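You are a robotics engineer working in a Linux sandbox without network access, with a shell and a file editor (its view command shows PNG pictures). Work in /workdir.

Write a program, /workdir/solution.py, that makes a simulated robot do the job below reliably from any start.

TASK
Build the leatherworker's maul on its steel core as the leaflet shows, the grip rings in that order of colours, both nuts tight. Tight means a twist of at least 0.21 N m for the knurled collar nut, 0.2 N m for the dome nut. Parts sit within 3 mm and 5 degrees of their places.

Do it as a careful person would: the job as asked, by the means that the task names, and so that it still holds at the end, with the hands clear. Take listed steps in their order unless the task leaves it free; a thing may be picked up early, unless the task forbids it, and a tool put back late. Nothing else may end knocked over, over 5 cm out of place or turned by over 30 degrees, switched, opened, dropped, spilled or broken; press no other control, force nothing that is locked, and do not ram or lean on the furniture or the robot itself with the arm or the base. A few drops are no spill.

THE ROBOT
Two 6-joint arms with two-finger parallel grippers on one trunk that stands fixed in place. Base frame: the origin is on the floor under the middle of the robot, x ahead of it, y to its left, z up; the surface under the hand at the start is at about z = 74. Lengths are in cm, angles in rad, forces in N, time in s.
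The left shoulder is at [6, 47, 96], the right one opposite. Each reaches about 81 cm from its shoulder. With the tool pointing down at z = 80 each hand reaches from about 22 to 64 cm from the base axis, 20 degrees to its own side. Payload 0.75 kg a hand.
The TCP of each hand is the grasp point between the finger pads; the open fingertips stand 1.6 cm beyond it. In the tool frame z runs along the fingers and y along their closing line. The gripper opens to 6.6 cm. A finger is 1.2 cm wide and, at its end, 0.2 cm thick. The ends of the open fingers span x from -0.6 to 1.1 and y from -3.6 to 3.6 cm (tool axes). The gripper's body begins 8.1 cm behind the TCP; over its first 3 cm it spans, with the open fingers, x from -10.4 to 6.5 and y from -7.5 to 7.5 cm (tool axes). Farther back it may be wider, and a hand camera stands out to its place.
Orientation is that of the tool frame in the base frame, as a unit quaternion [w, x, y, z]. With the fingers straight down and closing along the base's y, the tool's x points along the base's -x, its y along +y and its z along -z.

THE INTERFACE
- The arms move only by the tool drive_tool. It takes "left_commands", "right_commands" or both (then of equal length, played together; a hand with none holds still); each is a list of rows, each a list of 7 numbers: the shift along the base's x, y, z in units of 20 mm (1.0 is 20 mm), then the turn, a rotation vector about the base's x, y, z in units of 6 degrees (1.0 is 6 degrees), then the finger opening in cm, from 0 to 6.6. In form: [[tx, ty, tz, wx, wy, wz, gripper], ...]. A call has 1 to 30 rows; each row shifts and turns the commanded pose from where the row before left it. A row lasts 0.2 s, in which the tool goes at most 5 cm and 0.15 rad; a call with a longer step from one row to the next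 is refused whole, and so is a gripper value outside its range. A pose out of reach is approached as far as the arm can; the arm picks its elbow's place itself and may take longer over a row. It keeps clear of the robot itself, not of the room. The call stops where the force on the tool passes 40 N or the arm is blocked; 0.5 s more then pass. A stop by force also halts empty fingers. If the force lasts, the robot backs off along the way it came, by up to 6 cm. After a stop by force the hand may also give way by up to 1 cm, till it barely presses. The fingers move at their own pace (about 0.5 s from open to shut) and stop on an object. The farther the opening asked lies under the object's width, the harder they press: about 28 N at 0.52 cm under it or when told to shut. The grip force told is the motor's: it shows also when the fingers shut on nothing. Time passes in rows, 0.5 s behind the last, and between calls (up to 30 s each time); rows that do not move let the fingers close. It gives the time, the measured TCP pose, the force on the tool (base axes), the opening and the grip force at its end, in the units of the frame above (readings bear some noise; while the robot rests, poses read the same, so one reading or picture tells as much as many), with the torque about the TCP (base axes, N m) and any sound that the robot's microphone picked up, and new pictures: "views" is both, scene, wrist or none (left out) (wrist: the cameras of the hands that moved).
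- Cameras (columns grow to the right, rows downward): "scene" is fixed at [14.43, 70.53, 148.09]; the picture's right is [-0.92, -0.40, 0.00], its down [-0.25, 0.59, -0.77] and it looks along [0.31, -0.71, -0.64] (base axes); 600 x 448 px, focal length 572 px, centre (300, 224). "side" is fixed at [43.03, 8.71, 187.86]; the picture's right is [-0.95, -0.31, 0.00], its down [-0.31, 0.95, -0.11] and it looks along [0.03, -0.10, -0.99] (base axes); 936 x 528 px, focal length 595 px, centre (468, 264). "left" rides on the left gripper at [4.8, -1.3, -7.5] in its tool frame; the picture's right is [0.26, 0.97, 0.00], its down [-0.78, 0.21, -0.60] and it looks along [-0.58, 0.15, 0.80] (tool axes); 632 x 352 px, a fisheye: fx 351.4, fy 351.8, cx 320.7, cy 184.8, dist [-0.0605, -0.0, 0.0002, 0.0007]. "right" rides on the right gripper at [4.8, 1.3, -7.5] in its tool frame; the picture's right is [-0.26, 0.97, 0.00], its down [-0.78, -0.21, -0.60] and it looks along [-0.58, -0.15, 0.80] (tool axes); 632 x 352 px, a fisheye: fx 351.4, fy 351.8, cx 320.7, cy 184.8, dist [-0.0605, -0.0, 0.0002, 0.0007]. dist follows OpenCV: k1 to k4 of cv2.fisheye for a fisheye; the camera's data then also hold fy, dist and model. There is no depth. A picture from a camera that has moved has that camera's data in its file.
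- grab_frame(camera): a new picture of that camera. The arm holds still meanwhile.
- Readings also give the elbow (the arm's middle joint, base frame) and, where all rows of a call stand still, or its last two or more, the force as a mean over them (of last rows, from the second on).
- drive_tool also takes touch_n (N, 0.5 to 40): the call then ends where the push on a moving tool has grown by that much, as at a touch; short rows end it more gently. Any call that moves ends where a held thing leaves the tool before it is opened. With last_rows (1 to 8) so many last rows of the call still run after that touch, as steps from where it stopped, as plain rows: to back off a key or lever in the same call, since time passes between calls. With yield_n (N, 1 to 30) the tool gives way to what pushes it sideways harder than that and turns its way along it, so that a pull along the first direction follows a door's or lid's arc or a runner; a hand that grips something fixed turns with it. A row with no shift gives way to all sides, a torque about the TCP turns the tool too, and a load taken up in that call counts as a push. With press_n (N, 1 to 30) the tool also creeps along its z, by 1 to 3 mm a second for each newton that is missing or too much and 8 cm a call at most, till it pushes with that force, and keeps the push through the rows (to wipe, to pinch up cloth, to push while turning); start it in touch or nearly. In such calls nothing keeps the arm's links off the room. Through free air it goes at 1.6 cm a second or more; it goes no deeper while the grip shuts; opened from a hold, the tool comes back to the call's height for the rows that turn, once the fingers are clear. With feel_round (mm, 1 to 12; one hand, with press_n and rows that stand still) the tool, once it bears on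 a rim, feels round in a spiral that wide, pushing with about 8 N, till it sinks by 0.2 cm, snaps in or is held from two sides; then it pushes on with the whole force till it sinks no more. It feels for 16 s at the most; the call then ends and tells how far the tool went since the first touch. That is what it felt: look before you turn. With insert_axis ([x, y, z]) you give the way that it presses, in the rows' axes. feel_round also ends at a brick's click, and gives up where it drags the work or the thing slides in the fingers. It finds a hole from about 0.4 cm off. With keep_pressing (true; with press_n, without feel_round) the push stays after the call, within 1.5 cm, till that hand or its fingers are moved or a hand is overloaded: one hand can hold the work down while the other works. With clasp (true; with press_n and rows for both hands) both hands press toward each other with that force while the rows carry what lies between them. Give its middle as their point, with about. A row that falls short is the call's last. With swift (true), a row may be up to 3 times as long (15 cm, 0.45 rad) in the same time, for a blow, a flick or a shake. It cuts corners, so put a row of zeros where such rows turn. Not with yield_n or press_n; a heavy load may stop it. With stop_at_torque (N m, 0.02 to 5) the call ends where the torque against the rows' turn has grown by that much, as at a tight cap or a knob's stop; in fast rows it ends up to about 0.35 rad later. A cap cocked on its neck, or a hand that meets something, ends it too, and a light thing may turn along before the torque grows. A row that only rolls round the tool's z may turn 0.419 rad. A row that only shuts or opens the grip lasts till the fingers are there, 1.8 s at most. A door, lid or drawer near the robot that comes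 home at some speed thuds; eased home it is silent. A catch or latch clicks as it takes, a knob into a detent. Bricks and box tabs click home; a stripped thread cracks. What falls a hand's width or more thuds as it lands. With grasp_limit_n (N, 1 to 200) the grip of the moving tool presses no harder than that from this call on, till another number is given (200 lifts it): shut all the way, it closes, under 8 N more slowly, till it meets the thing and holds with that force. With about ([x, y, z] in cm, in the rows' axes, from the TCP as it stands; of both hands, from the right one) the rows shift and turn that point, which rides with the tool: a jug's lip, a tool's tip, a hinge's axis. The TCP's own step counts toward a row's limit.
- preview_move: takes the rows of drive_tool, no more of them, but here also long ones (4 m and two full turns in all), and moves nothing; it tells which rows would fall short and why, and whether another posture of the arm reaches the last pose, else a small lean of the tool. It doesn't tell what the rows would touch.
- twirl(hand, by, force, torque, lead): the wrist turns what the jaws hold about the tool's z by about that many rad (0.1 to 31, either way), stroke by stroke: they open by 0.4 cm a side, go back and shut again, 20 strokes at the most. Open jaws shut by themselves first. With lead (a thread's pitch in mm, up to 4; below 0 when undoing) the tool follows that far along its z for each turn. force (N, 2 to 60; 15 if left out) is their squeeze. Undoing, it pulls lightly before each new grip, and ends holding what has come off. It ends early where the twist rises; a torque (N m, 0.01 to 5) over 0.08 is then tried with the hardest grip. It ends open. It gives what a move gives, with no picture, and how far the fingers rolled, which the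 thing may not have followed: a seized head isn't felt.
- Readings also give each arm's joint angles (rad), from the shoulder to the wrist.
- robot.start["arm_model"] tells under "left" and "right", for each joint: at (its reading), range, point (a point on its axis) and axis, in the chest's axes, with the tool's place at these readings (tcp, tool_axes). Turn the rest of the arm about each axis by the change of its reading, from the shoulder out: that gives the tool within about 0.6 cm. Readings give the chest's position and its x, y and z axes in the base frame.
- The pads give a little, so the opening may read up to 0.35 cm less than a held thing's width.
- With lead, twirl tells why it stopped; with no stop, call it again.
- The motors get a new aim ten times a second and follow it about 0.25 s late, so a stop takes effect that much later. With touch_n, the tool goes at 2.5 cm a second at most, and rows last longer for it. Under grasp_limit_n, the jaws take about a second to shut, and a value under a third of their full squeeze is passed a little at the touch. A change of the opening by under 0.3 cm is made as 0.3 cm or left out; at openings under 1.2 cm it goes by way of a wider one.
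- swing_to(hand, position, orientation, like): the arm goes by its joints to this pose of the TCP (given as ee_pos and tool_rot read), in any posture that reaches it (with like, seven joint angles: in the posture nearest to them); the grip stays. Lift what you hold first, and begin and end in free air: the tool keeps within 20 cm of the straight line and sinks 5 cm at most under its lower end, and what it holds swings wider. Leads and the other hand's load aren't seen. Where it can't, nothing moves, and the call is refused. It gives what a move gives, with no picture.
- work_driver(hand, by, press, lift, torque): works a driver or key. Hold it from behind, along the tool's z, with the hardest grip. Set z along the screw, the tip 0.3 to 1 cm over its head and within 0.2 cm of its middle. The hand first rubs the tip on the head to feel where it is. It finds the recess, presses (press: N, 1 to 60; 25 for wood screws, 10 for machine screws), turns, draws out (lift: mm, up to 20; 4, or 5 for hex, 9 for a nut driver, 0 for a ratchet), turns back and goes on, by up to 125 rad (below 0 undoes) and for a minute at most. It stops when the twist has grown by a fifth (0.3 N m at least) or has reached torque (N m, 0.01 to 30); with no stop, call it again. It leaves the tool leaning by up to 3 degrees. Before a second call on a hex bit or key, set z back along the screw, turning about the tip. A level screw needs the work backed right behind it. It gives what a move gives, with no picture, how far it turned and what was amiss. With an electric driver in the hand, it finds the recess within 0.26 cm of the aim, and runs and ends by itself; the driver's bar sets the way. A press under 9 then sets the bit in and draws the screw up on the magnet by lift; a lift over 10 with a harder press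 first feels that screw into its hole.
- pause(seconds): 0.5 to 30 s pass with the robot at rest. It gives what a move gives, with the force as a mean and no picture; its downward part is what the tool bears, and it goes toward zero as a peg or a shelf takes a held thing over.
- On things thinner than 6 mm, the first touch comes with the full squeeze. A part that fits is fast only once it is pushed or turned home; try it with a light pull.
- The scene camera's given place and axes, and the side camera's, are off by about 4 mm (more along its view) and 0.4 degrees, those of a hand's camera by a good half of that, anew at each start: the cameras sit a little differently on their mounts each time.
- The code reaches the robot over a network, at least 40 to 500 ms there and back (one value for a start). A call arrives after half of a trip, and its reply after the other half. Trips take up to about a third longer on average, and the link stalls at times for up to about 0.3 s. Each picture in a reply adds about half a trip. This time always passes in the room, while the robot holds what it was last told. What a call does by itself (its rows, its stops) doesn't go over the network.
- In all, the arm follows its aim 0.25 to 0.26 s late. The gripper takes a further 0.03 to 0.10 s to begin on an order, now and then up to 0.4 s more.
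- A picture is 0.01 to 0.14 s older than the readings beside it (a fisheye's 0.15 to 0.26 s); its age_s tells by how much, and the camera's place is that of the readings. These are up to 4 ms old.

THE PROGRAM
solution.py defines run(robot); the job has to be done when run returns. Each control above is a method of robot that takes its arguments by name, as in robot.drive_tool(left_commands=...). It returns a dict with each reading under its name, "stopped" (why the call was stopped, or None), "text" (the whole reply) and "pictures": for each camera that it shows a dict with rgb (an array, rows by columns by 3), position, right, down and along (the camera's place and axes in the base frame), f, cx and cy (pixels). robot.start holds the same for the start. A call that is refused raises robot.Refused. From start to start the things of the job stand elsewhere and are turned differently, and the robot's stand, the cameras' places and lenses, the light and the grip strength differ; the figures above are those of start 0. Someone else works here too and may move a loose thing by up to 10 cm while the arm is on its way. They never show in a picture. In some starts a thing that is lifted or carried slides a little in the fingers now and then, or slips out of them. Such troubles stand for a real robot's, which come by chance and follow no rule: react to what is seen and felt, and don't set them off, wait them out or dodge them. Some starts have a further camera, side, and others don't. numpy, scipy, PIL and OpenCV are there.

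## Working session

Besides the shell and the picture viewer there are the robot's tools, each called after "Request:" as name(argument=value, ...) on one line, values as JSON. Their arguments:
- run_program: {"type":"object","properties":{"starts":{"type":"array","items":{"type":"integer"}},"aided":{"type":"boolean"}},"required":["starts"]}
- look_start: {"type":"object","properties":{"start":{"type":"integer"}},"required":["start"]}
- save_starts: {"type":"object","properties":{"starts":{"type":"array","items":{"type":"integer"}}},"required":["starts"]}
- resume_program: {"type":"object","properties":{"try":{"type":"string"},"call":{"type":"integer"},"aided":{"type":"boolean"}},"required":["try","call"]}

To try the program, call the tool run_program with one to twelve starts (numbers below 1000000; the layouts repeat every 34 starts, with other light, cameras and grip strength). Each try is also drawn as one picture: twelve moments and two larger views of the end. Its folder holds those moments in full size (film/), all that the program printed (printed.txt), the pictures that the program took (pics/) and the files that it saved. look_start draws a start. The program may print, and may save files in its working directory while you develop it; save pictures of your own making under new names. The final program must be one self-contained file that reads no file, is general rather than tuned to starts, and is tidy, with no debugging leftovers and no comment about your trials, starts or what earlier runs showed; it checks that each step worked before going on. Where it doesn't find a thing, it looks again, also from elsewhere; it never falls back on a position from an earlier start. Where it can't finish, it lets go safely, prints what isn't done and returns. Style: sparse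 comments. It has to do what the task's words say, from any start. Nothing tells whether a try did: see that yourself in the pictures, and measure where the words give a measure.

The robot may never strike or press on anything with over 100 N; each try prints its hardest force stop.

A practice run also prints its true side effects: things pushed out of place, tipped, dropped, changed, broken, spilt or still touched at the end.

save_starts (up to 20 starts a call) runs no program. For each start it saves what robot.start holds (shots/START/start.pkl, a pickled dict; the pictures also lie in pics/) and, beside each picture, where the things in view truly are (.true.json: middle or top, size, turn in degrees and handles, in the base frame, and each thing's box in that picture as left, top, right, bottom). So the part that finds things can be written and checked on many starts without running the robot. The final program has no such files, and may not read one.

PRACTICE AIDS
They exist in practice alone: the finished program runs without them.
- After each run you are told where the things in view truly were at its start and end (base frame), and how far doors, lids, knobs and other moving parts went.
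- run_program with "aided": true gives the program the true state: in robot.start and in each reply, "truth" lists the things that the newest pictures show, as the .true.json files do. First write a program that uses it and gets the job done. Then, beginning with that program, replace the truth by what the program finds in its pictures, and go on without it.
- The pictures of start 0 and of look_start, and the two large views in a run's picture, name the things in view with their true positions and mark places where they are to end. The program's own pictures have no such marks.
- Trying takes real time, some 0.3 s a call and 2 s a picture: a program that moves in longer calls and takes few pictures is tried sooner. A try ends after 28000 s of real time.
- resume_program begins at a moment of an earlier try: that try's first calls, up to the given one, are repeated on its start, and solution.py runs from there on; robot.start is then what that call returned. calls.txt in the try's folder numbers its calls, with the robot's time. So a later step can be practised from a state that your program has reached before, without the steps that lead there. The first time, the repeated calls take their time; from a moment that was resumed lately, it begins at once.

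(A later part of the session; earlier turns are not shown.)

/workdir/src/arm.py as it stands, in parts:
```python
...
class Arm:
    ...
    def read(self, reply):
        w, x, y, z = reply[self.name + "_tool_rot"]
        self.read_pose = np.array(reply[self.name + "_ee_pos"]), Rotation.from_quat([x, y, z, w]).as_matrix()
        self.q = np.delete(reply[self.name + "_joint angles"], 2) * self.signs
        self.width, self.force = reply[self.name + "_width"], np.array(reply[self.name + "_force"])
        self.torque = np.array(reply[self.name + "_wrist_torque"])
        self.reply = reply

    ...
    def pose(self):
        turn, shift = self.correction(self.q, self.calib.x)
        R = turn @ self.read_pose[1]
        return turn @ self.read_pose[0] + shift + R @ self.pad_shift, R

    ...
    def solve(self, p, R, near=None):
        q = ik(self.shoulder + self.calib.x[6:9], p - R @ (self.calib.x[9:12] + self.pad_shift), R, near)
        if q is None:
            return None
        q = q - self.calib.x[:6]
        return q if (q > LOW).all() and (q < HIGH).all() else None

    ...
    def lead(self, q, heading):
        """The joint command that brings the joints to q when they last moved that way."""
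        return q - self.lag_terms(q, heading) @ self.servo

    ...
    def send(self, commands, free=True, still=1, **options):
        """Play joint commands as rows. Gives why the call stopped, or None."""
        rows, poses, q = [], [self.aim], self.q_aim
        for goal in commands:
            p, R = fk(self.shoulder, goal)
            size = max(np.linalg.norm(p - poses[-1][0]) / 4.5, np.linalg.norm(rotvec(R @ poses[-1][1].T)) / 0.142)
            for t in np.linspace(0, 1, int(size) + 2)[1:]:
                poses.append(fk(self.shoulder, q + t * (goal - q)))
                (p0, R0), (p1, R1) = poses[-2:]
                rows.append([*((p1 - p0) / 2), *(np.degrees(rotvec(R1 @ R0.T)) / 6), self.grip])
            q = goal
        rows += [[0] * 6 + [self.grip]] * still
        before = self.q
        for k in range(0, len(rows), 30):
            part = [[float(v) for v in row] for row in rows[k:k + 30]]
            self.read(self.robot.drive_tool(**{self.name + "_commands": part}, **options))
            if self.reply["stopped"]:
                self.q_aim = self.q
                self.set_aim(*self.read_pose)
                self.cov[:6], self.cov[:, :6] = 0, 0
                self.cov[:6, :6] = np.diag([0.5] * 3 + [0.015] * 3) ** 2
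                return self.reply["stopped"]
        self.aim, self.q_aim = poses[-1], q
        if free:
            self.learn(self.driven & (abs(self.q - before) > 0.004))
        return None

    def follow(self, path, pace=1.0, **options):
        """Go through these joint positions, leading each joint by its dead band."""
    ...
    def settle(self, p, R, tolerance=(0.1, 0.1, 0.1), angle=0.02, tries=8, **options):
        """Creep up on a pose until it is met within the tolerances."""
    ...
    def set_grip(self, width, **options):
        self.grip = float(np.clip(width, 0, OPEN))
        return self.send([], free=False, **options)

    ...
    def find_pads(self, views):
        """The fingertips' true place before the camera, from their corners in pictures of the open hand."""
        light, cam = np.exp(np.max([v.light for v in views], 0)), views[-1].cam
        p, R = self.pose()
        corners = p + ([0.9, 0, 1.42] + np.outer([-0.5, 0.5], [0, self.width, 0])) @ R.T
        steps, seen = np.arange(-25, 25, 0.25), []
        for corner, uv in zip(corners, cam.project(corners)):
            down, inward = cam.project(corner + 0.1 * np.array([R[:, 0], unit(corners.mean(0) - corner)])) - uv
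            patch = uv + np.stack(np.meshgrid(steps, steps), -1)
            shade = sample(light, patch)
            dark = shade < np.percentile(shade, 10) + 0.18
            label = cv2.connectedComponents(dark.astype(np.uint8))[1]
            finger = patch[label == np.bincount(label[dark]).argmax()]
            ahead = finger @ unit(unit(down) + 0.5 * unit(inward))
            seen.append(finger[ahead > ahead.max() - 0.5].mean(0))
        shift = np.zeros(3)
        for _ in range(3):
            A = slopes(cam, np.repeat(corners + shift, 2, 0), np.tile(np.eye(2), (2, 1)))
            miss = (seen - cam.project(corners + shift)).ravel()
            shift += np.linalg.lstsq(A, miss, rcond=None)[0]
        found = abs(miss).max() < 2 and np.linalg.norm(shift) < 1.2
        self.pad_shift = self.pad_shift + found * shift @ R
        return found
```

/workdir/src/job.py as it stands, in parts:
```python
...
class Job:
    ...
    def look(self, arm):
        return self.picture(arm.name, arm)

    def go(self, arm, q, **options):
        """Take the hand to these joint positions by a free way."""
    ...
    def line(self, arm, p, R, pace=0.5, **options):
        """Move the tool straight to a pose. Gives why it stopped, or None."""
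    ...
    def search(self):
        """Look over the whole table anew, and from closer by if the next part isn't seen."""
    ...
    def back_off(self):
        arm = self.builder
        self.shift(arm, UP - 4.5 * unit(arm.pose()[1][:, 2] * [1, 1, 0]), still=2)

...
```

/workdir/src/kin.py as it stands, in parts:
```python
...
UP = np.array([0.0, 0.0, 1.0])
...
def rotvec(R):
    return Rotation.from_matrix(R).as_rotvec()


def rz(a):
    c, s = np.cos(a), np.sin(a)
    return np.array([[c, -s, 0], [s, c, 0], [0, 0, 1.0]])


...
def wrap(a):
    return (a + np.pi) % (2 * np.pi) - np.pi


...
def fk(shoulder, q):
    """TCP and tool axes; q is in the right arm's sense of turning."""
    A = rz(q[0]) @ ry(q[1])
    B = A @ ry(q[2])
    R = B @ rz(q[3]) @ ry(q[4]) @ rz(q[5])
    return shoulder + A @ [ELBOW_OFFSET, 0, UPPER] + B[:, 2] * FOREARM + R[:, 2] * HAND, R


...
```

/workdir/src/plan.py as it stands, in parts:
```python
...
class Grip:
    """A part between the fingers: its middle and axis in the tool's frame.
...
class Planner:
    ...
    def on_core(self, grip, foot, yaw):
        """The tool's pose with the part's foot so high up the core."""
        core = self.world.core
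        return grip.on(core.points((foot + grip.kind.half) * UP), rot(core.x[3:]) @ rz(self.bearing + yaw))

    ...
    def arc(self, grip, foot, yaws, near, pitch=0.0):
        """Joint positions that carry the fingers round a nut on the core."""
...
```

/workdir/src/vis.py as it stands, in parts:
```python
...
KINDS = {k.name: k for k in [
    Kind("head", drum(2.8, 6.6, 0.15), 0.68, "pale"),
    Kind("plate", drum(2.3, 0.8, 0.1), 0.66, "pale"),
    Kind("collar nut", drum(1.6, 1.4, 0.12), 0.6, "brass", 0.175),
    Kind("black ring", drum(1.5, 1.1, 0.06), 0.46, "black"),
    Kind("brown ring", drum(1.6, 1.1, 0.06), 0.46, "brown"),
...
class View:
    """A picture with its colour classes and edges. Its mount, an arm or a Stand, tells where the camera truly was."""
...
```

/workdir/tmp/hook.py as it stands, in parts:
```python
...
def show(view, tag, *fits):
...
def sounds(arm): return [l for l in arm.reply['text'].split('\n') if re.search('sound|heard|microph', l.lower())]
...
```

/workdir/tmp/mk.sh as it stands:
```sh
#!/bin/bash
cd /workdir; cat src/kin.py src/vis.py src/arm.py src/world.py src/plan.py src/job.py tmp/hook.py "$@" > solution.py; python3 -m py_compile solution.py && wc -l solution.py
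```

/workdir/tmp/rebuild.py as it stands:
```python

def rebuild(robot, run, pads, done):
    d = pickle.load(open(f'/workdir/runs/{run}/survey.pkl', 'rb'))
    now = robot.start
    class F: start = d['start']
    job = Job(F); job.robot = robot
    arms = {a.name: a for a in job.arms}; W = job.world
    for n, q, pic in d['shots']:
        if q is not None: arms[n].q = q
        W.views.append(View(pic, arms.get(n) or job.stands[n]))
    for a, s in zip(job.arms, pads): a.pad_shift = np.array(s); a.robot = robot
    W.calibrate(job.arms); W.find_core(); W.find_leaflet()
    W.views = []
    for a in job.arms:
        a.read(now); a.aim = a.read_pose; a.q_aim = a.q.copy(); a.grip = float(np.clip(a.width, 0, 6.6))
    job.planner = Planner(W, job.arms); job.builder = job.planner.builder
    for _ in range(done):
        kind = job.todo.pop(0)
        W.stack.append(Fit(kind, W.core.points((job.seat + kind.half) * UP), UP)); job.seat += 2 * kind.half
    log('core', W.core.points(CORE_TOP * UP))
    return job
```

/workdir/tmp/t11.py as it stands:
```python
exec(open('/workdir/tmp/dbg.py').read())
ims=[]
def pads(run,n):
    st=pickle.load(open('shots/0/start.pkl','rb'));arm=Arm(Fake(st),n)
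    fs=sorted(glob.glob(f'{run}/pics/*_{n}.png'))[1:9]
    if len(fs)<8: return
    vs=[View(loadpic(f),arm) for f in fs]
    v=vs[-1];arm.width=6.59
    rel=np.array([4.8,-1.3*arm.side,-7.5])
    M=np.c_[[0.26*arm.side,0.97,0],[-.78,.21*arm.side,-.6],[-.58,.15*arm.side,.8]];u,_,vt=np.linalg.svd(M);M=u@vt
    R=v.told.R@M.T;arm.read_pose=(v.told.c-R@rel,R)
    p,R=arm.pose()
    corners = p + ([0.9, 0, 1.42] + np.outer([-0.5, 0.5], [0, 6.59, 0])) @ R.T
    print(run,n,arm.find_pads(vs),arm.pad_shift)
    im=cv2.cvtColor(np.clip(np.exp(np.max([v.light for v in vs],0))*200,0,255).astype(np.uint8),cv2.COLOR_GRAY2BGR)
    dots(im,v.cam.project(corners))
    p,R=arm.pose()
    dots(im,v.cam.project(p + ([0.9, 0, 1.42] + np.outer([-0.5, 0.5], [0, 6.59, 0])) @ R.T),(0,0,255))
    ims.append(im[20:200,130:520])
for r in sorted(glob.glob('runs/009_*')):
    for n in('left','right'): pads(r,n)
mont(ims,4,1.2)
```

```bash
cd /workdir; cat runs/011_start12/log.txt | grep -v "^      T\|^left_\|^chest\|^right_elbow" | cut -c1-330
```

```text
Thu Dec 31 01:40:01 2026
core [ 50.92 -13.41  96.8 ]
free cw
    66 -0.12 [ 3.7  1.9 -0.8] [-0.03  0.01  0.07] 3.82  []
    62 -0.07 [ 6.7  1.6 -2.3] [0.   0.02 0.05] 3.82  []
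    58 -0.01 [ 6.8  0.7 -1.1] [0.01 0.03 0.09] 3.82  []
    54 0.14 [ 5.5  1.  -1.6] [0.05 0.01 0.09] 3.82  []
    50 -0.09 [ 6.3  1.6 -2. ] [ 0.04 -0.01  0.1 ] 3.82  []
    46 -0.12 [ 4.8  1.  -2.6] [0.07 0.   0.09] 3.82  []
    42 -0.03 [ 4.4  0.7 -1.8] [ 0.09 -0.04  0.11] 3.82  []
    38 -0.02 [ 4.8  0.8 -1.6] [ 0.02 -0.02  0.14] 3.82  []
    34 -0.06 [ 4.9  1.3 -1.9] [ 0.02 -0.02  0.1 ] 3.82  []
    30 0.12 [ 4.1  0.7 -2. ] [ 0.05 -0.04  0.08] 3.82  []
    26 -0.11 [ 4.4  0.8 -3.1] [0.08 0.   0.12] 3.82  []
free ccw
    30 0.1 [-5.2 -1.2  1. ] [-0.04  0.05 -0.1 ] 3.82  []
    34 -0.15 [-5.2 -0.7  1.1] [-0.07  0.   -0.07] 3.82  []
    38 -0.09 [-4.6 -0.7  2.4] [-0.09  0.04 -0.12] 3.82  []
    42 -0.04 [-4. -2.  1.] [-0.09 -0.03 -0.09] 3.82  []
    46 0.02 [-4.8 -0.6  0.9] [-0.03 -0.03 -0.13] 3.82  []
    50 -0.1 [-4.8  0.   1.5] [-0.07 -0.04 -0.14] 3.82  []
    54 -0.23 [-5.1 -1.1  1.4] [-0.06 -0.01 -0.12] 3.82  []
    58 -0.11 [-5.4 -0.9  2.1] [-0.02  0.   -0.14] 3.82  []
    62 0.18 [-3.9 -0.7  0.9] [-0.02 -0.04 -0.1 ] 3.82  []
    66 0.01 [-7.2 -1.  -0.1] [-0.04 -0.05 -0.1 ] 3.82  []
    70 -0.02 [-4.5 -1.2  0.4] [ 0.02  0.   -0.06] 3.82  []
taken [{'name': 'dome nut', 'centre': [51.0, -13.5, 96.8], 'size': [2.6, 2.6, 2.1], 'yaw': 167.0, 'tilt': 0, 'foot_top_z': [95.8, 97.9]}]
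loosen [('bras', 138.0), ('dome', 167.0), ('maul', -92.0)]
    30 -0.02 [-3.7 -1.2 -0.2] [-0.09  0.06 -0.1 ] 2.5 [('bras', 140.0), ('dome', 169.0), ('maul', -90.0)] []
    34 -0.05 [-4.2 -1.7  0.7] [-0.08  0.05 -0.14] 2.5 [('bras', 142.0), ('dome', 171.0), ('maul', -89.0)] []
    38 0.08 [-4.3 -0.2  0.6] [ 0.01  0.   -0.16] 2.5 [('bras', 143.0), ('dome', 172.0), ('maul', -89.0)] []
    42 0.08 [-4.6 -1.4  0.4] [-0.04 -0.03 -0.18] 2.5 [('bras', 144.0), ('dome', 173.0), ('maul', -88.0)] []
    46 -0.28 [-4.3 -0.5  0.7] [-0.01  0.03 -0.15] 2.52 [('bras', 145.0), ('dome', 174.0), ('maul', -88.0)] []
    50 -0.09 [-6.4 -0.4  0.5] [-0.05 -0.05 -0.11] 2.52 [('bras', 145.0), ('dome', 175.0), ('maul', -88.0)] []
    54 0.1 [-7.  -1.   0.4] [-0.04  0.05 -0.16] 2.5 [('bras', 146.0), ('dome', 175.0), ('maul', -88.0)] []
    58 0.0 [-5.1 -0.7  0. ] [-0.01  0.03 -0.11] 2.5 [('bras', 146.0), ('dome', 175.0), ('maul', -88.0)] []
    62 -0.22 [-6.  -0.5  1. ] [-0.01 -0.02 -0.17] 2.5 [('bras', 147.0), ('dome', 176.0), ('maul', -88.0)] []
    66 -0.09 [-5.9  0.2  0.6] [ 0.01  0.04 -0.12] 2.48 [('bras', 147.0), ('dome', 177.0), ('maul', -88.0)] []
    70 0.14 [-7.7 -1.9  0.3] [-0.02  0.01 -0.16] 2.48 [('bras', 148.0), ('dome', 177.0), ('maul', -88.0)] []
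loosen more
    55 0.02 [-3.3  0.1  0.5] [-0.02  0.01 -0.17] 2.5 [('bras', 149.0), ('dome', 178.0), ('maul', -88.0)] []
    70 -0.36 [-6.4  0.1 -0.2] [ 0.05 -0.1  -0.15] 2.48 [('bras', 150.0), ('dome', 179.0), ('maul', -88.0)] []
tighten
    67 -0.13 [ 5.3  2.7 -3.8] [ 0.12 -0.01  0.06] 2.48 [('bras', 149.0), ('dome', 179.0), ('maul', -88.0)] []
    64 0.16 [ 5.8  0.1 -4.5] [ 0.05 -0.03  0.15] 2.48 [('bras', 147.0), ('dome', 177.0), ('maul', -90.0)] []
    61 0.17 [ 7.3  2.2 -3. ] [ 0.06 -0.02  0.15] 2.5 [('bras', 146.0), ('dome', 176.0), ('maul', -90.0)] []
    58 0.27 [ 6.3  2.  -4.1] [ 0.06 -0.08  0.13] 2.5 [('bras', 146.0), ('dome', 175.0), ('maul', -91.0)] []
    55 0.2 [ 6.   2.7 -3.2] [0.07 0.   0.16] 2.5 [('bras', 144.0), ('dome', 174.0), ('maul', -92.0)] []
    52 0.04 [ 7.   2.1 -2.9] [0.08 0.09 0.16] 2.5 [('bras', 143.0), ('dome', 173.0), ('maul', -92.0)] []
    49 0.32 [ 6.6  1.6 -3. ] [0.09 0.02 0.22] 2.5 [('bras', 143.0), ('dome', 172.0), ('maul', -92.0)] []
    46 0.06 [ 5.4  1.8 -3.4] [ 0.07 -0.04  0.18] 2.52 [('bras', 142.0), ('dome', 172.0), ('maul', -92.0)] []
    43 0.15 [ 5.6  0.7 -3.4] [ 0.06 -0.04  0.13] 2.52 [('bras', 142.0), ('dome', 171.0), ('maul', -92.0)] []
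    40 0.15 [ 6.2  1.2 -3.2] [ 0.09 -0.08  0.12] 2.5 [('bras', 142.0), ('dome', 171.0), ('maul', -92.0)] []
    37 0.35 [ 5.8  0.9 -2.8] [ 0.07 -0.06  0.18] 2.5 [('bras', 142.0), ('dome', 171.0), ('maul', -92.0)] []
    34 0.21 [ 5.3  2.7 -3.8] [ 0.06 -0.1   0.16] 2.5 [('bras', 141.0), ('dome', 171.0), ('maul', -92.0)] []
    31 0.33 [ 4.8  2.6 -3.5] [ 0.06 -0.04  0.15] 2.5 [('bras', 141.0), ('dome', 170.0), ('maul', -92.0)] []
    28 -0.0 [ 4.7  1.6 -3.3] [ 0.06 -0.09  0.14] 2.48 [('bras', 140.0), ('dome', 170.0), ('maul', -92.0)] []
    25 0.16 [ 5.5  1.6 -3.8] [ 0.08 -0.12  0.17] 2.48 [('bras', 140.0), ('dome', 170.0), ('maul', -92.0)] []
again
    67 0.0 [ 6.2 -0.6 -3.5] [0.01 0.01 0.17] 2.5 [('bras', 140.0), ('dome', 169.0), ('maul', -92.0)] []
    64 0.13 [ 6.9  1.2 -2.9] [0.05 0.03 0.21] 2.48 [('bras', 139.0), ('dome', 169.0), ('maul', -92.0)] []
    61 -0.06 [ 6.1  1.4 -3.1] [0.07 0.04 0.2 ] 2.48 [('bras', 139.0), ('dome', 168.0), ('maul', -92.0)] []
    58 0.08 [ 7.1  2.  -3.2] [ 0.06 -0.06  0.17] 2.48 [('bras', 138.0), ('dome', 168.0), ('maul', -92.0)] []
    55 0.17 [ 5.3  1.  -2.3] [0.02 0.05 0.15] 2.48 [('bras', 138.0), ('dome', 168.0), ('maul', -92.0)] []
    52 -0.01 [ 5.4  0.1 -1.9] [ 0.09 -0.01  0.19] 2.5 [('bras', 138.0), ('dome', 167.0), ('maul', -92.0)] []
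    49 0.16 [ 6.4  1.2 -2.6] [ 0.11 -0.01  0.17] 2.5 [('bras', 137.0), ('dome', 167.0), ('maul', -92.0)] []
    46 0.1 [ 5.   1.5 -2.5] [ 0.03 -0.08  0.2 ] 2.5 [('bras', 137.0), ('dome', 166.0), ('maul', -92.0)] []
    43 0.19 [ 6.6  2.1 -2.8] [0.11 0.04 0.18] 2.5 [('bras', 136.0), ('dome', 166.0), ('maul', -92.0)] []
    40 0.31 [ 5.9  0.2 -1.8] [ 0.11 -0.09  0.18] 2.52 [('bras', 136.0), ('dome', 165.0), ('maul', -92.0)] []
    37 0.23 [ 5.   2.  -2.6] [ 0.04 -0.04  0.17] 2.52 [('bras', 135.0), ('dome', 165.0), ('maul', -92.0)] []
    34 0.09 [ 5.2  1.3 -1.9] [ 0.1  -0.03  0.16] 2.5 [('bras', 135.0), ('dome', 165.0), ('maul', -92.0)] []
    31 0.28 [ 5.7  1.6 -2.5] [ 0.06 -0.07  0.17] 2.5 [('bras', 135.0), ('dome', 165.0), ('maul', -92.0)] []
    28 0.0 [ 5.7  1.3 -2.8] [0.06 0.04 0.17] 2.5 [('bras', 135.0), ('dome', 165.0), ('maul', -92.0)] []
    25 -0.08 [ 5.1  2.1 -2.6] [ 0.1  -0.09  0.18] 2.5 [('bras', 135.0), ('dome', 164.0), ('maul', -92.0)] []
pull
    1 [ 0.    0.08 -0.07] [ 1.15 -5.53  3.84] 2.5
    2 [-0.    0.1  -0.13] [ 2.55 -5.19  2.85] 2.5
    3 [ 0.01  0.13 -0.29] [ 1.88 -5.24  3.75] 2.5
    4 [ 0.02  0.17 -0.45] [ 1.52 -5.48  2.89] 2.5
    5 [ 0.02  0.16 -0.48] [ 3.48 -0.72  2.17] 2.5
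pull free
    1 [-0.02  0.03 -0.08] [ 2.05 -5.12  2.09] 3.8
    2 [-0.03  0.07 -0.24] [ 1.13 -4.61  2.1 ] 3.8
    3 [ 0.07  0.16 -0.33] [ 1.4  -5.1   2.28] 3.8
    4 [-0.1   0.07 -0.53] [2.56 0.09 0.45] 3.8
    5 [ 0.23  0.19 -0.76] [-1.06 -1.14  0.8 ] 3.8
fast [-0.18  0.04 -0.06] [('bras', 135.0), ('dome', 165.0), ('maul', -91.0)]
Traceback (most recent call last):
  File "solution.py", line 1688, in run
    arm.follow(planner.arc(grip, foot, np.radians(np.arange(-58, 71, 8)), arm.q), 2, still=2); goto(70, 70)
                                                                                               ~~~~^^^^^^^^
  File "solution.py", line 1663, in goto
    arm.follow(planner.arc(grip, foot, np.radians(np.linspace(frm, yaw, 6)), arm.q), 1, still=2)
    ~~~~~~~~~~^^^^^^^^^^^^^^^^^^^^^^^^^^^^^^^^^^^^^^^^^^^^^^^^^^^^^^^^^^^^^^^^^^^^^^^^^^^^^^^^^^
  File "solution.py", line 528, in follow
    return self.send(commands, **options)
           ~~~~~~~~~^^^^^^^^^^^^^^^^^^^^^
  File "solution.py", line 502, in send
    self.read(self.robot.drive_tool(**{self.name + "_commands": part}, **options))
              ~~~~~~~~~~~~~~~~~~~~~^^^^^^^^^^^^^^^^^^^^^^^^^^^^^^^^^^^^^^^^^^^^^^
Refused: row 1 steps farther than a row can; nothing moved

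Thu Dec 31 01:54:07 2026
```

```bash
cd /workdir; tail -n 12 runs/011_start12/calls.txt; cat runs/011_start12/printed.txt | head; python3 - <<'E'
import re
s=open('src/arm.py').read()
old=s[s.index("        rows, poses, q = [], [self.aim], self.q_aim\n"):s.index("        rows += [[0] * 6")]
new='''        rows, (p, R), q = [], self.aim, self.q_aim
        for q in commands:
            (p0, R0), (p, R) = (p, R), fk(self.shoulder, q)
            shift, turn = p - p0, rotvec(R @ R0.T)
            count = int(max(np.linalg.norm(shift) / 4.5, np.linalg.norm(turn) / 0.145) / (1 + 2 * ("swift" in options))) + 1
            rows += [[*(shift / 2 / count), *(np.degrees(turn) / 6 / count), self.grip]] * count
'''
s=s.replace(old,new).replace("self.aim, self.q_aim = poses[-1], q","self.aim, self.q_aim = (p, R), q")
s=s.replace("steps, seen = np.arange(-25, 25, 0.25), []","steps, seen = np.arange(-48, 48, 0.25), []").replace("np.percentile(shade, 10) + 0.18","np.percentile(shade, 4) + 0.2")
s=s.replace("found = abs(miss).max() < 2 and np.linalg.norm(shift) < 1.2","found = abs(miss).max() < 6 and np.linalg.norm(shift) < 1.8")
open('src/arm.py','w').write(s)
E
python3 tmp/t11.py
cat > tmp/exp8.py <<'E'

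def yaw_true(job, full=False):
    r = job.robot.grab_frame(camera='right'); T = r['truth']; T = T.get('things', T) if isinstance(T, dict) else T
    return [(t['name'].split()[-2][:4], t.get('yaw')) for t in T if re.search('dome|core|pommel', t['name'])]
def run(robot):
    try:
        log(time.ctime())
        job = rebuild(robot, '009_start12', [[0.22, -0.23, 0], [0, 0.1, -0.11]], 13)
        arm, planner, kind, foot = job.builder, job.planner, KINDS['dome nut'], 20.6
        grip = Grip(kind, np.radians(80), 0.45); arm.grip = grip.width
        def at(yaw, g=None): return planner.on_core(g or grip, foot, np.radians(yaw))
        def home():
            p, R = arm.pose(); now = np.degrees(wrap(np.arctan2(R[1, 2], R[0, 2]) - planner.bearing))
            arm.follow(planner.arc(grip, foot, np.radians(np.linspace(now, 72, 7)), arm.q), 1.5, still=1)
            arm.settle(*at(72), (0.1, 0.1, 0.12), 0.04, 2)
        def stroke(step, shut, **o):
            home()
            if shut: arm.set_grip(0)
            path = planner.arc(grip, foot, np.radians(np.arange(72, 23, -step)), arm.q)
            cmds = [arm.lead(b, np.sign(b - a)) for a, b in zip(path, path[1:])]; arm.heading = np.sign(path[-1] - path[-2])
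            t0 = arm.reply['clock']
            if step > 8: o['swift'] = True
            st = arm.send(cmds, free=False, still=0, **o)
            p, R = arm.pose(); now = np.degrees(wrap(np.arctan2(R[1, 2], R[0, 2]) - planner.bearing))
            tq = [arm.torque[2]]; dt = arm.reply['clock'] - t0; F = arm.force
            if shut and not o.get('stop_at_torque'):
                for _ in range(4): arm.read(robot.pause(seconds=0.5)); tq.append(arm.torque[2])
            if shut: arm.set_grip(grip.width)
            log(step, shut, o, 'dt', dt, 'yaw', now, str(st)[:60], np.array(tq), F, yaw_true(job) if shut else '', sounds(arm))
        p, R = at(72)
        job.line(arm, p - 4.5 * R[:, 2], R); job.line(arm, p + 0.3 * UP, R, still=2)
        log(yaw_true(job))
        for step in (2, 8, 16):
            stroke(step, 0, stop_at_torque=0.03)
            stroke(step, 0, stop_at_torque=0.08)
            stroke(step, 1)
            for limit in (0.05, 0.1, 0.15, 0.2, 0.3, 0.45):
                stroke(step, 1, stop_at_torque=limit)
                if not arm.reply['stopped'] and 'stopped' not in LASTLOG[0]: break
        home(); job.back_off(); job.shift(arm, 3 * UP)
        for tilt in (0, 4, 8):
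            top = Grip(kind, np.radians(tilt)); p, R = planner.on_core(top, foot, 0)
            if arm.solve(p, R) is not None and arm.solve(p, R)[2] > 0.3: break
        log('top', tilt, arm.solve(p, R), top.centre)
        g2 = Grip(kind, np.radians(40))
        p2, R2 = planner.on_core(g2, foot + 2, 0); job.go(arm, arm.solve(p2, R2))
        job.line(arm, *planner.on_core(g2, foot, 0), still=2)
        for t in (30, 20, 12, tilt):
            job.line(arm, *planner.on_core(Grip(kind, np.radians(t)), foot, 0), still=2)
        log(arm.settle(p, R, (0.08, 0.08, 0.1), 0.03, 6), arm.pose()[0] - p, yaw_true(job)); show(job.look(arm), 'top')
        for torque in (0.15, 0.25, 0.5):
            r = robot.twirl(hand='right', by=1.5, force=40, torque=torque, lead=1.25); arm.read(r)
            log('twirl', torque, r['stopped'], r['text'][:1200], yaw_true(job))
    except Exception:
        log(traceback.format_exc())
    log(time.ctime())
_log = log; LASTLOG = ['']
def log(*a): LASTLOG[0] = str(a); _log(*a)
E
tmp/mk.sh tmp/rebuild.py tmp/exp8.py
```

```text
941 1627.1 s drive_tool
942 1628.9 s drive_tool
943 1630.6 s drive_tool
944 1633.0 s drive_tool
945 1634.1 s drive_tool
946 1635.2 s drive_tool
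947 1636.4 s drive_tool
948 1640.2 s drive_tool
949 1640.5 s grab_frame
950 1641.8 s drive_tool
951 1643.2 s drive_tool
952 1644.2 s drive_tool
runs/009_start0 left True [ 0.01 -0.14 -0.01]
runs/009_start0 right True [ 0.2   0.04 -0.13]
runs/009_start11 left True [ 0.   -0.2   0.23]
runs/009_start11 right True [ 0.22  0.1  -0.11]
runs/009_start12 left True [ 0.26 -0.2   0.08]
runs/009_start12 right True [-0.01  0.06 -0.18]
runs/009_start16 left True [-0.32  0.01  0.58]
runs/009_start16 right True [0.14 0.11 0.29]
runs/009_start2 left True [ 0.13 -0.21 -0.4 ]
runs/009_start2 right True [ 0.02  0.12 -0.2 ]
runs/009_start21 left True [-0.37 -0.07  0.05]
runs/009_start3 left True [-0.08 -0.2   0.03]
runs/009_start3 right True [-0.35  0.08  0.26]
runs/009_start31 left True [0.03 0.34 0.14]
runs/009_start31 right True [-0.01  0.05 -0.22]
runs/009_start4 left True [-0.2  -0.27 -0.07]
runs/009_start4 right True [-0.03  0.03  0.36]
runs/009_start5 left True [-0.08 -0.67 -0.01]
1700 solution.py
```

Request:
resume_program(try="009_start12", call=802, aided=true)

```text
start 12: the program ran to its end; ended at 1725 s after 142 calls; force stops 0; side effects: maul ring is still touched; maul pommel is still touched; picture: runs/012_start12/film.png
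truly, at the start (base frame, cm): maul head middle [55.8, -1.6, 78.5], turned -5.0 degrees; head plate middle [43.8, -0.9, 75.6], turned 123.0 degrees; leather grip ring middle [35.2, -33.9, 74.5], turned 50.0 degrees; leather grip ring middle [40.0, 13.8, 75.7], turned 121.0 degrees; leather grip ring middle [52.8, -43.2, 75.7], turned -81.0 degrees; leather grip ring middle [53.9, 6.4, 75.7], turned 162.0 degrees; leather grip ring middle [40.0, 5.5, 75.7], turned 81.0 degrees; leather grip ring middle [38.5, -18.2, 75.5], turned -83.0 degrees; leather grip ring middle [57.6, 12.2, 75.7], turned -24.0 degrees; leather grip ring middle [44.6, -18.0, 75.7], turned 98.0 degrees; leather grip ring middle [56.8, 22.3, 75.7], turned -81.0 degrees; brass pommel middle [64.6, -39.7, 75.6], turned 133.0 degrees; knurled collar nut middle [44.6, -9.0, 75.9], turned -18.0 degrees; dome nut middle [48.5, -30.0, 76.2], turned 176.0 degrees; maul core middle [51.0, -13.5, 86.0], turned -90.0 degrees; maul board middle [53.0, -13.5, 74.9], turned -90.0 degrees
truly, at the end (base frame, cm): maul head middle [51.0, -13.6, 79.5], turned -39.0 degrees; head plate middle [51.0, -13.6, 83.2], turned -154.0 degrees; leather grip ring middle [50.9, -13.6, 85.6], turned 52.0 degrees; leather grip ring middle [50.8, -13.8, 93.3], turned 63.0 degrees; leather grip ring middle [50.8, -13.7, 90.0], turned -49.0 degrees; leather grip ring middle [50.8, -13.7, 88.9], turned 157.0 degrees; leather grip ring middle [50.8, -13.7, 87.8], turned 38.0 degrees; leather grip ring middle [50.7, -13.7, 91.1], turned 120.0 degrees; leather grip ring middle [50.8, -13.8, 92.2], turned -76.0 degrees; leather grip ring middle [50.9, -13.7, 86.7], turned 159.0 degrees; leather grip ring middle [50.8, -13.8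, 94.3], turned -118.0 degrees; brass pommel middle [50.8, -13.8, 95.3], turned 127.0 degrees; knurled collar nut middle [50.9, -13.6, 84.3], turned -59.0 degrees; dome nut middle [50.7, -13.8, 96.8], turned 155.0 degrees; maul core middle [50.9, -13.6, 86.1], turned -91.0 degrees; maul board middle [53.0, -13.5, 74.9], turned -90.0 degrees
truly, parts that move: brown mailer right inner wall turns from 90 (shut) to 0 (open) degrees: 0 at the start, 0 to 0 on the way, 0 at the end
```

```bash
cd /workdir; cat runs/012_start12/log.txt | grep -v "^      T\|^left_\|^chest\|^right_elbow" | cut -c1-330
```

```text
Thu Dec 31 01:57:27 2026
core [ 50.92 -13.41  96.8 ]
[('bras', 138.0), ('dome', 167.0), ('maul', -92.0)]
2 0 {'stop_at_torque': 0.03} dt 8.4 yaw 24.21 None [0.11] [ 4.9  1.2 -2.3]  []
2 0 {'stop_at_torque': 0.08} dt 8.5 yaw 24.11 None [0.05] [ 4.2  1.4 -2.3]  []
2 1 {} dt 5.5 yaw 24.0 None [0.22 0.16 0.15 0.13 0.13] [ 5.6  1.9 -3.3] [('bras', 136.0), ('dome', 165.0), ('maul', -92.0)] []
2 1 {'stop_at_torque': 0.05} dt 1.3 yaw 70.18 stopped in row 3 (right hand): the torque grew by the amount [-0.16] [-7.1 -0.2 -3.4] [('bras', 137.0), ('dome', 166.0), ('maul', -91.0)] []
2 1 {'stop_at_torque': 0.1} dt 3.2 yaw 62.24 stopped in row 6 (right hand): the torque grew by the amount [-0.18] [-5.4 -0.8 -0.1] [('bras', 136.0), ('dome', 165.0), ('maul', -91.0)] []
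2 1 {'stop_at_torque': 0.15} dt 5.6 yaw 50.4 stopped in row 12 (right hand): the torque grew by the amoun [-0.19] [-3.3 -0.2 -0.3] [('bras', 134.0), ('dome', 163.0), ('maul', -92.0)] []
2 1 {'stop_at_torque': 0.2} dt 9.6 yaw 24.28 None [0.22] [ 4.1  1.1 -5. ] [('bras', 131.0), ('dome', 160.0), ('maul', -92.0)] []
8 0 {'stop_at_torque': 0.03} dt 2.5 yaw 24.32 None [0.06] [ 4.3  1.2 -2.9]  []
8 0 {'stop_at_torque': 0.08} dt 2.5 yaw 24.31 None [0.06] [ 5.1  1.8 -2.5]  []
8 1 {} dt 2.2 yaw 24.3 None [0.19 0.18 0.11 0.09 0.12] [ 6.1  1.8 -5.4] [('bras', 131.0), ('dome', 160.0), ('maul', -92.0)] []
8 1 {'stop_at_torque': 0.05} dt 1.1 yaw 70.53 stopped in row 3 (right hand): the torque grew by the amount [-0.25] [-7.2 -2.5 -3.6] [('bras', 133.0), ('dome', 162.0), ('maul', -89.0)] []
8 1 {'stop_at_torque': 0.1} dt 2.1 yaw 54.02 stopped in row 5 (right hand): the torque grew by the amount [-0.24] [-4.4 -1.4 -2.1] [('bras', 134.0), ('dome', 163.0), ('maul', -89.0)] []
8 1 {'stop_at_torque': 0.15} dt 3.3 yaw 39.39 stopped in row 6 (right hand): the torque grew by the amount [-0.22] [-4.2 -1.1 -0.2] [('bras', 132.0), ('dome', 160.0), ('maul', -90.0)] []
8 1 {'stop_at_torque': 0.2} dt 3.4 yaw 24.45 None [0.23] [6.3 3.3 0.1] [('bras', 129.0), ('dome', 158.0), ('maul', -92.0)] []
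16 0 {'stop_at_torque': 0.03, 'swift': True} dt 1.8 yaw 24.34 None [0.09] [ 4.9  1.3 -3.8]  []
16 0 {'stop_at_torque': 0.08, 'swift': True} dt 1.7 yaw 24.5 None [0.08] [ 4.2  1.  -1.5]  []
16 1 {'swift': True} dt 1.5 yaw 24.71 None [0.22 0.21 0.18 0.2  0.2 ] [ 6.5  5.3 -4.3] [('bras', 129.0), ('dome', 157.0), ('maul', -92.0)] []
16 1 {'stop_at_torque': 0.05, 'swift': True} dt 1.1 yaw 67.89 stopped in row 2 (right hand): the torque grew by the amount [-0.17] [-4.8 -0.2 -1.7] [('bras', 132.0), ('dome', 161.0), ('maul', -89.0)] []
16 1 {'stop_at_torque': 0.1, 'swift': True} dt 1.7 yaw 32.83 stopped in row 3 (right hand): the torque grew by the amount [-0.19] [-3.7 -1.   0.5] [('bras', 129.0), ('dome', 158.0), ('maul', -91.0)] []
16 1 {'stop_at_torque': 0.15, 'swift': True} dt 1.7 yaw 24.38 None [0.17] [ 4.8  1.5 -5.2] [('bras', 128.0), ('dome', 157.0), ('maul', -92.0)] []
top 0 [ 0.62  0.89  0.42  0.05  1.82 -0.02] [0.35 0.   0.77]
False [-0.08 -0.03 -0.63] [('bras', 128.0), ('dome', 157.0), ('maul', -92.0)]
   [1]
twirl 0.15 the twist at the wrist rose to the torque asked for clock: 1677.5
right_ee_pos: [50.99, -13.49, 94.87]
right_tool_rot: [-0.037, -0.199, 0.979, 0.004]
right_force: [5.6, 4.0, 0.0]
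right_mean force: [3.45, 2.63, -0.8]
right_wrist_torque: [-0.09, 0.08, -0.02]
right_width: 5.36
right_finger_force: 0.1
right_joint angles: [0.627, 0.981, 0.0, 0.354, 0.04, 1.873, 0.236]
fingers rolled: 0.087
strokes: 3
stopped: the twist at the wrist rose to the torque asked for [('bras', 132.0), ('dome', 161.0), ('maul', -88.0)]
twirl 0.25 the twist at the wrist rose to the torque asked for clock: 1690.5
right_ee_pos: [50.73, -13.33, 93.94]
right_tool_rot: [-0.042, -0.078, 0.996, 0.004]
right_force: [4.2, 3.3, 2.1]
right_mean force: [4.56, 3.64, 2.79]
right_wrist_torque: [-0.05, 0.11, -0.01]
right_width: 4.75
right_finger_force: 0.1
right_joint angles: [0.627, 0.944, 0.0, 0.456, 0.052, 1.812, 0.48]
fingers rolled: 0.087
strokes: 2
stopped: the twist at the wrist rose to the torque asked for [('bras', 128.0), ('dome', 157.0), ('maul', -92.0)]
twirl 0.5 the arm has no room for the strokes clock: 1724.6
right_ee_pos: [51.29, -12.85, 94.1]
right_tool_rot: [-0.017, 0.839, 0.543, -0.029]
right_force: [-1.2, -1.0, -2.0]
right_wrist_torque: [0.09, -0.25, 0.05]
right_width: 3.08
right_finger_force: 22.8
right_joint angles: [0.634, 1.051, 0.0, 0.241, 0.04, 1.904, 2.637]
fingers rolled: 1.274
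strokes: 3
stopped: the arm has no room for the strokes [('bras', 126.0), ('dome', 155.0), ('maul', -91.0)]
Thu Dec 31 02:12:14 2026
```

```bash
cd /workdir; cat > tmp/exp8.py <<'E'

def yaw_true(job, full=False):
    r = job.robot.grab_frame(camera='right'); T = r['truth']; T = T.get('things', T) if isinstance(T, dict) else T
    show(View(r['pictures']['right'], job.builder), 'v')
    return [(t['name'].split()[-2][:4], t.get('yaw'), t.get('tilt')) for t in T if re.search('dome|core|pommel', t['name'])]
def run(robot):
    try:
        log(time.ctime())
        job = rebuild(robot, '009_start12', [[0.22, -0.23, 0], [0, 0.1, -0.11]], 13)
        arm, planner, kind, foot = job.builder, job.planner, KINDS['dome nut'], 20.6
        arm.grip = 3.9
        def at(yaw, tilt=80, depth=0.45, up=0, roll=0):
            g = Grip(kind, np.radians(tilt), depth); p, R = planner.on_core(g, foot + up, np.radians(yaw))
            c = p + R @ g.centre * [1, 1, 1]; R2 = R @ rz(np.radians(roll))
            return p, R2
        state = [np.array([72, 80, 0.45, 0, 0.])]
        def path(a, b, n):
            qs, q = [], arm.q
            for s in np.linspace(a, b, n):
                q = arm.solve(*at(*s), q); qs.append(q)
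            return qs
        def stroke(a, b, limit):
            p, R = arm.pose(); state[0][0] = np.degrees(wrap(np.arctan2(-R[0, 1], R[1, 1]) - planner.bearing))
            arm.follow(path(state[0], a, 8), 1.5, still=1)
            ok = arm.settle(*at(*a), (0.08, 0.08, 0.1), 0.04, 3)
            arm.set_grip(0); w0 = arm.width
            st = arm.follow(path(a, b, 10)[1:], 1.5, free=False, still=0, stop_at_torque=limit)
            p, R = arm.pose(); now = np.degrees(wrap(np.arctan2(-R[0, 1], R[1, 1]) - planner.bearing))
            state[0] = np.array(b, float) if not st else np.array(a) + (np.array(b) - a) * np.clip((a[0] - now) / (a[0] - b[0]), 0, 1)
            log('    ', limit, 'HIT ' if st and 'torque' in st else str(st)[:70], 'yaw', now, ok, w0, arm.width, arm.torque[2], arm.force @ R, sounds(arm), '' if st else yaw_true(job))
            arm.set_grip(3.9)
            return st
        p, R = at(72)
        job.line(arm, p - 4.5 * R[:, 2], R); job.line(arm, p + 0.3 * UP, R, still=2)
        V = {'ref': ((80, .45, 0, 0), None), 'tip.15': ((80, .15, 0, 0), None), 'tip-.1': ((80, -.1, 0, 0), None), 'tip-.35': ((80, -.35, 0, 0), None),
             'withdraw': ((80, 1.2, 0, 0), (80, .3, 0, 0)), 'advance': ((80, -.4, 0, 0), (80, .5, 0, 0)), 'deep': ((80, 1.5, 0.1, 0), None),
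             'roll': ((80, .45, .3, 12), None), 'descend': ((80, .45, 1.0, 0), (80, .45, 0.1, 0)), 'low': ((80, .45, -.12, 0), None),
             't60': ((60, .4, 0, 0), None), 't45': ((45, .3, 0, 0), None), 't45tip': ((45, 0, 0.4, 0), None), 't25': ((25, 0, 0.05, 0), None), 't25tip': ((25, 0, 0.55, 0), None)}
        for name, (a, b) in V.items():
            log(name)
            a, b = np.array([72, *a], float), np.array([18, *(b or a)], float)
            if any(q is None or q[2] < 0.5 for q in path(a, b, 5)): log('unreachable'); continue
            for limit in (0.16, 0.2, 0.25, 0.32, 0.42):
                if not stroke(a, b, limit): break
    except Exception:
        log(traceback.format_exc())
    log(time.ctime())
E
tmp/mk.sh tmp/rebuild.py tmp/exp8.py
```

```text
1689 solution.py
```

Request:
resume_program(try="009_start12", call=802, aided=true)

```text
start 12: the program ran to its end; ended at 1828 s after 238 calls; force stops 0; side effects: none; picture: runs/013_start12/film.png
truly, at the start (base frame, cm): maul head middle [55.8, -1.6, 78.5], turned -5.0 degrees; head plate middle [43.8, -0.9, 75.6], turned 123.0 degrees; leather grip ring middle [35.2, -33.9, 74.5], turned 50.0 degrees; leather grip ring middle [40.0, 13.8, 75.7], turned 121.0 degrees; leather grip ring middle [52.8, -43.2, 75.7], turned -81.0 degrees; leather grip ring middle [53.9, 6.4, 75.7], turned 162.0 degrees; leather grip ring middle [40.0, 5.5, 75.7], turned 81.0 degrees; leather grip ring middle [38.5, -18.2, 75.5], turned -83.0 degrees; leather grip ring middle [57.6, 12.2, 75.7], turned -24.0 degrees; leather grip ring middle [44.6, -18.0, 75.7], turned 98.0 degrees; leather grip ring middle [56.8, 22.3, 75.7], turned -81.0 degrees; brass pommel middle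 [64.6, -39.7, 75.6], turned 133.0 degrees; knurled collar nut middle [44.6, -9.0, 75.9], turned -18.0 degrees; dome nut middle [48.5, -30.0, 76.2], turned 176.0 degrees; maul core middle [51.0, -13.5, 86.0], turned -90.0 degrees; maul board middle [53.0, -13.5, 74.9], turned -90.0 degrees
truly, at the end (base frame, cm): maul head middle [51.1, -13.5, 79.5], turned -40.0 degrees; head plate middle [51.1, -13.5, 83.2], turned -154.0 degrees; leather grip ring middle [51.1, -13.5, 85.5], turned 50.0 degrees; leather grip ring middle [51.1, -13.5, 93.2], turned 59.0 degrees; leather grip ring middle [51.1, -13.5, 89.9], turned -52.0 degrees; leather grip ring middle [51.1, -13.5, 88.8], turned 154.0 degrees; leather grip ring middle [51.1, -13.5, 87.7], turned 36.0 degrees; leather grip ring middle [51.1, -13.5, 91.0], turned 117.0 degrees; leather grip ring middle [51.1, -13.5, 92.1], turned -79.0 degrees; leather grip ring middle [51.1, -13.5, 86.6], turned 158.0 degrees; leather grip ring middle [51.1, -13.5, 94.3], turned -122.0 degrees; brass pommel middle [51.1, -13.5, 95.3], turned 122.0 degrees; knurled collar nut middle [51.0, -13.5, 84.3], turned -60.0 degrees; dome nut middle [51.0, -13.5, 96.8], turned 150.0 degrees; maul core middle [51.0, -13.5, 86.0], turned -91.0 degrees; maul board middle [53.0, -13.5, 74.9], turned -90.0 degrees
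truly, parts that move: brown mailer right inner wall turns from 90 (shut) to 0 (open) degrees: 0 at the start, 0 to 0 on the way, 0 at the end
```

```bash
cd /workdir; cat runs/013_start12/log.txt | grep -v "^      T\|^   \[" | cut -c1-230
```

```text
Thu Dec 31 02:17:36 2026
core [ 50.92 -13.41  96.8 ]
ref
     0.16 HIT  yaw 44.0 True 2.52 2.52 -0.2 [ 0.57  4.79 -0.99] [] 
     0.2 None yaw 18.24 True 2.52 2.48 0.19 [ 2.95 -3.07  5.62] [] [('bras', 135.0, 0), ('dome', 164.0, 0), ('maul', -92.0, 0)]
tip.15
     0.16 None yaw 18.71 True 2.52 2.48 0.21 [ 3.91 -3.07  4.76] [] [('bras', 134.0, 0), ('dome', 163.0, 0), ('maul', -92.0, 0)]
tip-.1
     0.16 stopped in row 9 (right hand): the held thing left the tool; the comma yaw 18.02 True 2.5 0.0 0.01 [ 0.7  0.5 -1.1] [] 
     0.2 stopped in row 9 (right hand): the held thing left the tool; the comma yaw 17.98 True 2.5 0.0 0.07 [ 0.73 -0.87 -0.61] [] 
     0.25 stopped in row 9 (right hand): the held thing left the tool; the comma yaw 17.7 False 2.5 0.0 -0.02 [ 0.6   0.63 -1.1 ] [] 
     0.32 stopped in row 9 (right hand): the held thing left the tool; the comma yaw 17.94 True 2.5 0.0 0.03 [ 0.3  -0.43 -1.63] [] 
     0.42 stopped in row 7 (right hand): the held thing left the tool; the comma yaw 35.14 True 2.5 0.0 -0.08 [-0.03  2.32 -1.63] [] 
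tip-.35
     0.16 stopped in row 3 (right hand): the held thing left the tool; the comma yaw 57.51 True 2.45 0.0 -0.15 [ 0.35  2.48 -0.87] [] 
     0.2 stopped in row 3 (right hand): the held thing left the tool; the comma yaw 56.55 True 2.45 0.0 -0.13 [ 0.41  1.45 -0.65] [] 
     0.25 stopped in row 3 (right hand): the held thing left the tool; the comma yaw 56.18 False 2.45 0.0 -0.09 [-0.92  3.78 -1.69] [] 
     0.32 stopped in row 4 (right hand): the held thing left the tool; the comma yaw 57.9 True 2.45 0.0 -0.08 [-0.48  6.23 -1.7 ] [] 
     0.42 stopped in row 5 (right hand): the held thing left the tool; the comma yaw 50.5 False 2.45 0.0 -0.13 [-1.    4.71 -2.04] [] 
withdraw
     0.16 HIT  yaw 33.55 True 2.32 2.2 -0.18 [ 0.13  3.16 -1.56] [] 
     0.2 None yaw 18.74 True 2.41 2.16 0.19 [-1.19 -2.34  5.48] [] [('bras', 129.0, 4), ('dome', 157.0, 4), ('maul', -91.0, 4)]
advance
     0.16 stopped in row 3 (right hand): the held thing left the tool; the comma yaw 60.22 True 2.45 0.0 -0.1 [-0.55  4.27 -1.3 ] [] 
     0.2 stopped in row 3 (right hand): the held thing left the tool; the comma yaw 56.44 True 2.47 0.0 -0.12 [ 0.84  4.16 -0.83] [] 
     0.25 stopped in row 3 (right hand): the held thing left the tool; the comma yaw 56.93 True 2.45 0.0 -0.07 [ 0.33  1.9  -1.44] [] 
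     0.32 stopped in row 3 (right hand): the held thing left the tool; the comma yaw 57.39 True 2.45 0.0 -0.12 [-0.07  5.11 -1.37] [] 
     0.42 stopped in row 3 (right hand): the held thing left the tool; the comma yaw 56.33 True 2.45 0.0 -0.11 [-0.51 -0.58 -0.53] [] 
deep
     0.16 None yaw 18.24 True 2.21 2.0 0.14 [ 3.35 -2.19  6.21] [] [('bras', 128.0, 3), ('dome', 157.0, 3), ('maul', -91.0, 3)]
roll
     0.16 HIT  yaw 40.75 True 2.57 2.39 -0.19 [ 3.32  4.79 -1.48] [] 
     0.2 None yaw 16.25 True 2.57 2.3 0.25 [ 0.92 -4.19  6.83] [] [('bras', 127.0, 2), ('dome', 155.0, 2), ('maul', -92.0, 2)]
descend
     0.16 stopped in row 3 (right hand): the held thing left the tool; the comma yaw 59.08 True 2.16 0.0 -0.07 [ 0.39  0.97 -0.55] [] 
     0.2 stopped in row 3 (right hand): the held thing left the tool; the comma yaw 59.91 True 2.14 0.0 -0.14 [-0.11  4.85 -1.07] [] 
     0.25 stopped in row 3 (right hand): the held thing left the tool; the comma yaw 59.34 True 2.16 0.0 -0.12 [-0.14  3.59 -0.75] [] 
     0.32 stopped in row 3 (right hand): the held thing left the tool; the comma yaw 58.41 True 2.23 0.0 -0.08 [-1.85  1.41 -0.59] [] 
     0.42 stopped in row 3 (right hand): the held thing left the tool; the comma yaw 59.44 True 2.18 0.0 -0.14 [-0.26  3.55  0.55] [] 
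low
     0.16 None yaw 18.83 True 2.5 2.52 0.22 [ 3.87 -2.44  5.34] [] [('bras', 126.0, 0), ('dome', 154.0, 0), ('maul', -92.0, 0)]
t60
     0.16 None yaw 19.02 True 2.5 2.52 0.22 [-0.83 -1.16  4.94] [] [('bras', 125.0, 0), ('dome', 153.0, 0), ('maul', -92.0, 0)]
t45
     0.16 None yaw 18.97 True 2.5 2.45 0.22 [-4.17 -2.97  6.24] [] [('bras', 124.0, 1), ('dome', 152.0, 1), ('maul', -92.0, 1)]
t45tip
     0.16 None yaw 18.37 True 2.5 2.5 0.22 [-4.11 -3.06  4.77] [] [('bras', 123.0, 0), ('dome', 151.0, 0), ('maul', -92.0, 0)]
t25
     0.16 HIT  yaw 66.14 True 2.48 2.48 -0.13 [3.77 8.38 5.41] [] 
     0.2 None yaw 19.08 True 2.5 2.45 0.19 [-7.65 -2.43  3.78] [] [('bras', 122.0, 1), ('dome', 150.0, 1), ('maul', -92.0, 1)]
t25tip
     0.16 stopped in row 3 (right hand): the held thing left the tool; the comma yaw 57.92 False 2.45 0.0 -0.01 [-1.42 -1.2  -0.63] [] 
     0.2 stopped in row 5 (right hand): the held thing left the tool; the comma yaw 46.55 True 2.48 0.0 -0.01 [-0.67  0.08  0.21] [] 
     0.25 stopped in row 6 (right hand): the held thing left the tool; the comma yaw 42.1 False 2.48 0.0 0.05 [-2.37 -2.28 -0.4 ] [] 
     0.32 stopped in row 1 (right hand): the held thing left the tool; the comma yaw 71.54 False 2.23 0.0 -0.1 [0.23 2.13 0.4 ] [] 
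     0.42 stopped in row 6 (right hand): the held thing left the tool; the comma yaw 40.2 False 2.5 0.0 0.01 [-2.47 -0.92  0.06] [] 
Thu Dec 31 02:39:41 2026
```

```bash
cd /workdir; cat > tmp/exp8.py <<'E'

def yaw_true(job, full=False):
    r = job.robot.grab_frame(camera='right'); T = r['truth']; T = T.get('things', T) if isinstance(T, dict) else T
    d = {t['name'].split()[-2][:4]: t.get('yaw') for t in T if re.search('dome|core|pommel', t['name'])}
    return (d['dome'] - d['maul'] - 259 + 180) % 360 - 180, (d['bras'] - d['maul'] - 230 + 180) % 360 - 180
def run(robot):
    try:
        log(time.ctime())
        job = rebuild(robot, '009_start12', [[0.22, -0.23, 0], [0, 0.1, -0.11]], 13)
        arm, planner, kind, foot = job.builder, job.planner, KINDS['dome nut'], 20.55
        grip = Grip(kind, np.radians(80), 0.45); arm.grip = grip.width
        def at(yaw): return planner.on_core(grip, foot, np.radians(yaw))
        def stroke(a, b, step, limit):
            p, R = arm.pose(); now = np.degrees(wrap(np.arctan2(R[1, 2], R[0, 2]) - planner.bearing))
            arm.follow(planner.arc(grip, foot, np.radians(np.linspace(now, a, 7)), arm.q), 1.5, still=1)
            arm.settle(*at(a), (0.1, 0.1, 0.12), 0.04, 2)
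            arm.set_grip(0, grasp_limit_n=limit); t0 = arm.reply['clock']; f = arm.reply['right_finger_force']
            arm.follow(planner.arc(grip, foot, np.radians(np.linspace(a, b, int(abs(b - a) / step) + 1)), arm.q)[1:], 1.5, free=False, still=0)
            tq, dt = arm.torque[2], arm.reply['clock'] - t0
            arm.set_grip(grip.width, grasp_limit_n=200)
            y = yaw_true(job); log('  ', a, b, step, 'grip', f, 'dt', dt, 'torque', tq, 'nut,pommel', y, sounds(arm)); return y[0]
        p, R = at(72)
        job.line(arm, p - 4.5 * R[:, 2], R); job.line(arm, p + 0.3 * UP, R, still=2)
        y = yaw_true(job); log(y)
        def loosen():
            for _ in range(9):
                y = stroke(22, 72, 1.7, 200)
                if y > 33: return y
        log('loosen'); y = loosen()
        for limit in (6, 11, 17, 200):
            log('limit', limit)
            for _ in range(4):
                y0, y = y, stroke(72, 22, 7, limit)
                if y0 - y < 4: break
        log('loosen'); y = loosen()
        log('weak creep')
        for _ in range(3): y = stroke(72, 22, 7, 12)
        for _ in range(7): y = stroke(72, 22, 0.85, 12)
        log('full')
        for _ in range(2): y = stroke(72, 22, 7, 200)
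        for _ in range(3): y = stroke(72, 22, 0.85, 200)
    except Exception:
        log(traceback.format_exc())
    log(time.ctime())
E
tmp/mk.sh tmp/rebuild.py tmp/exp8.py
```

```text
1686 solution.py
```

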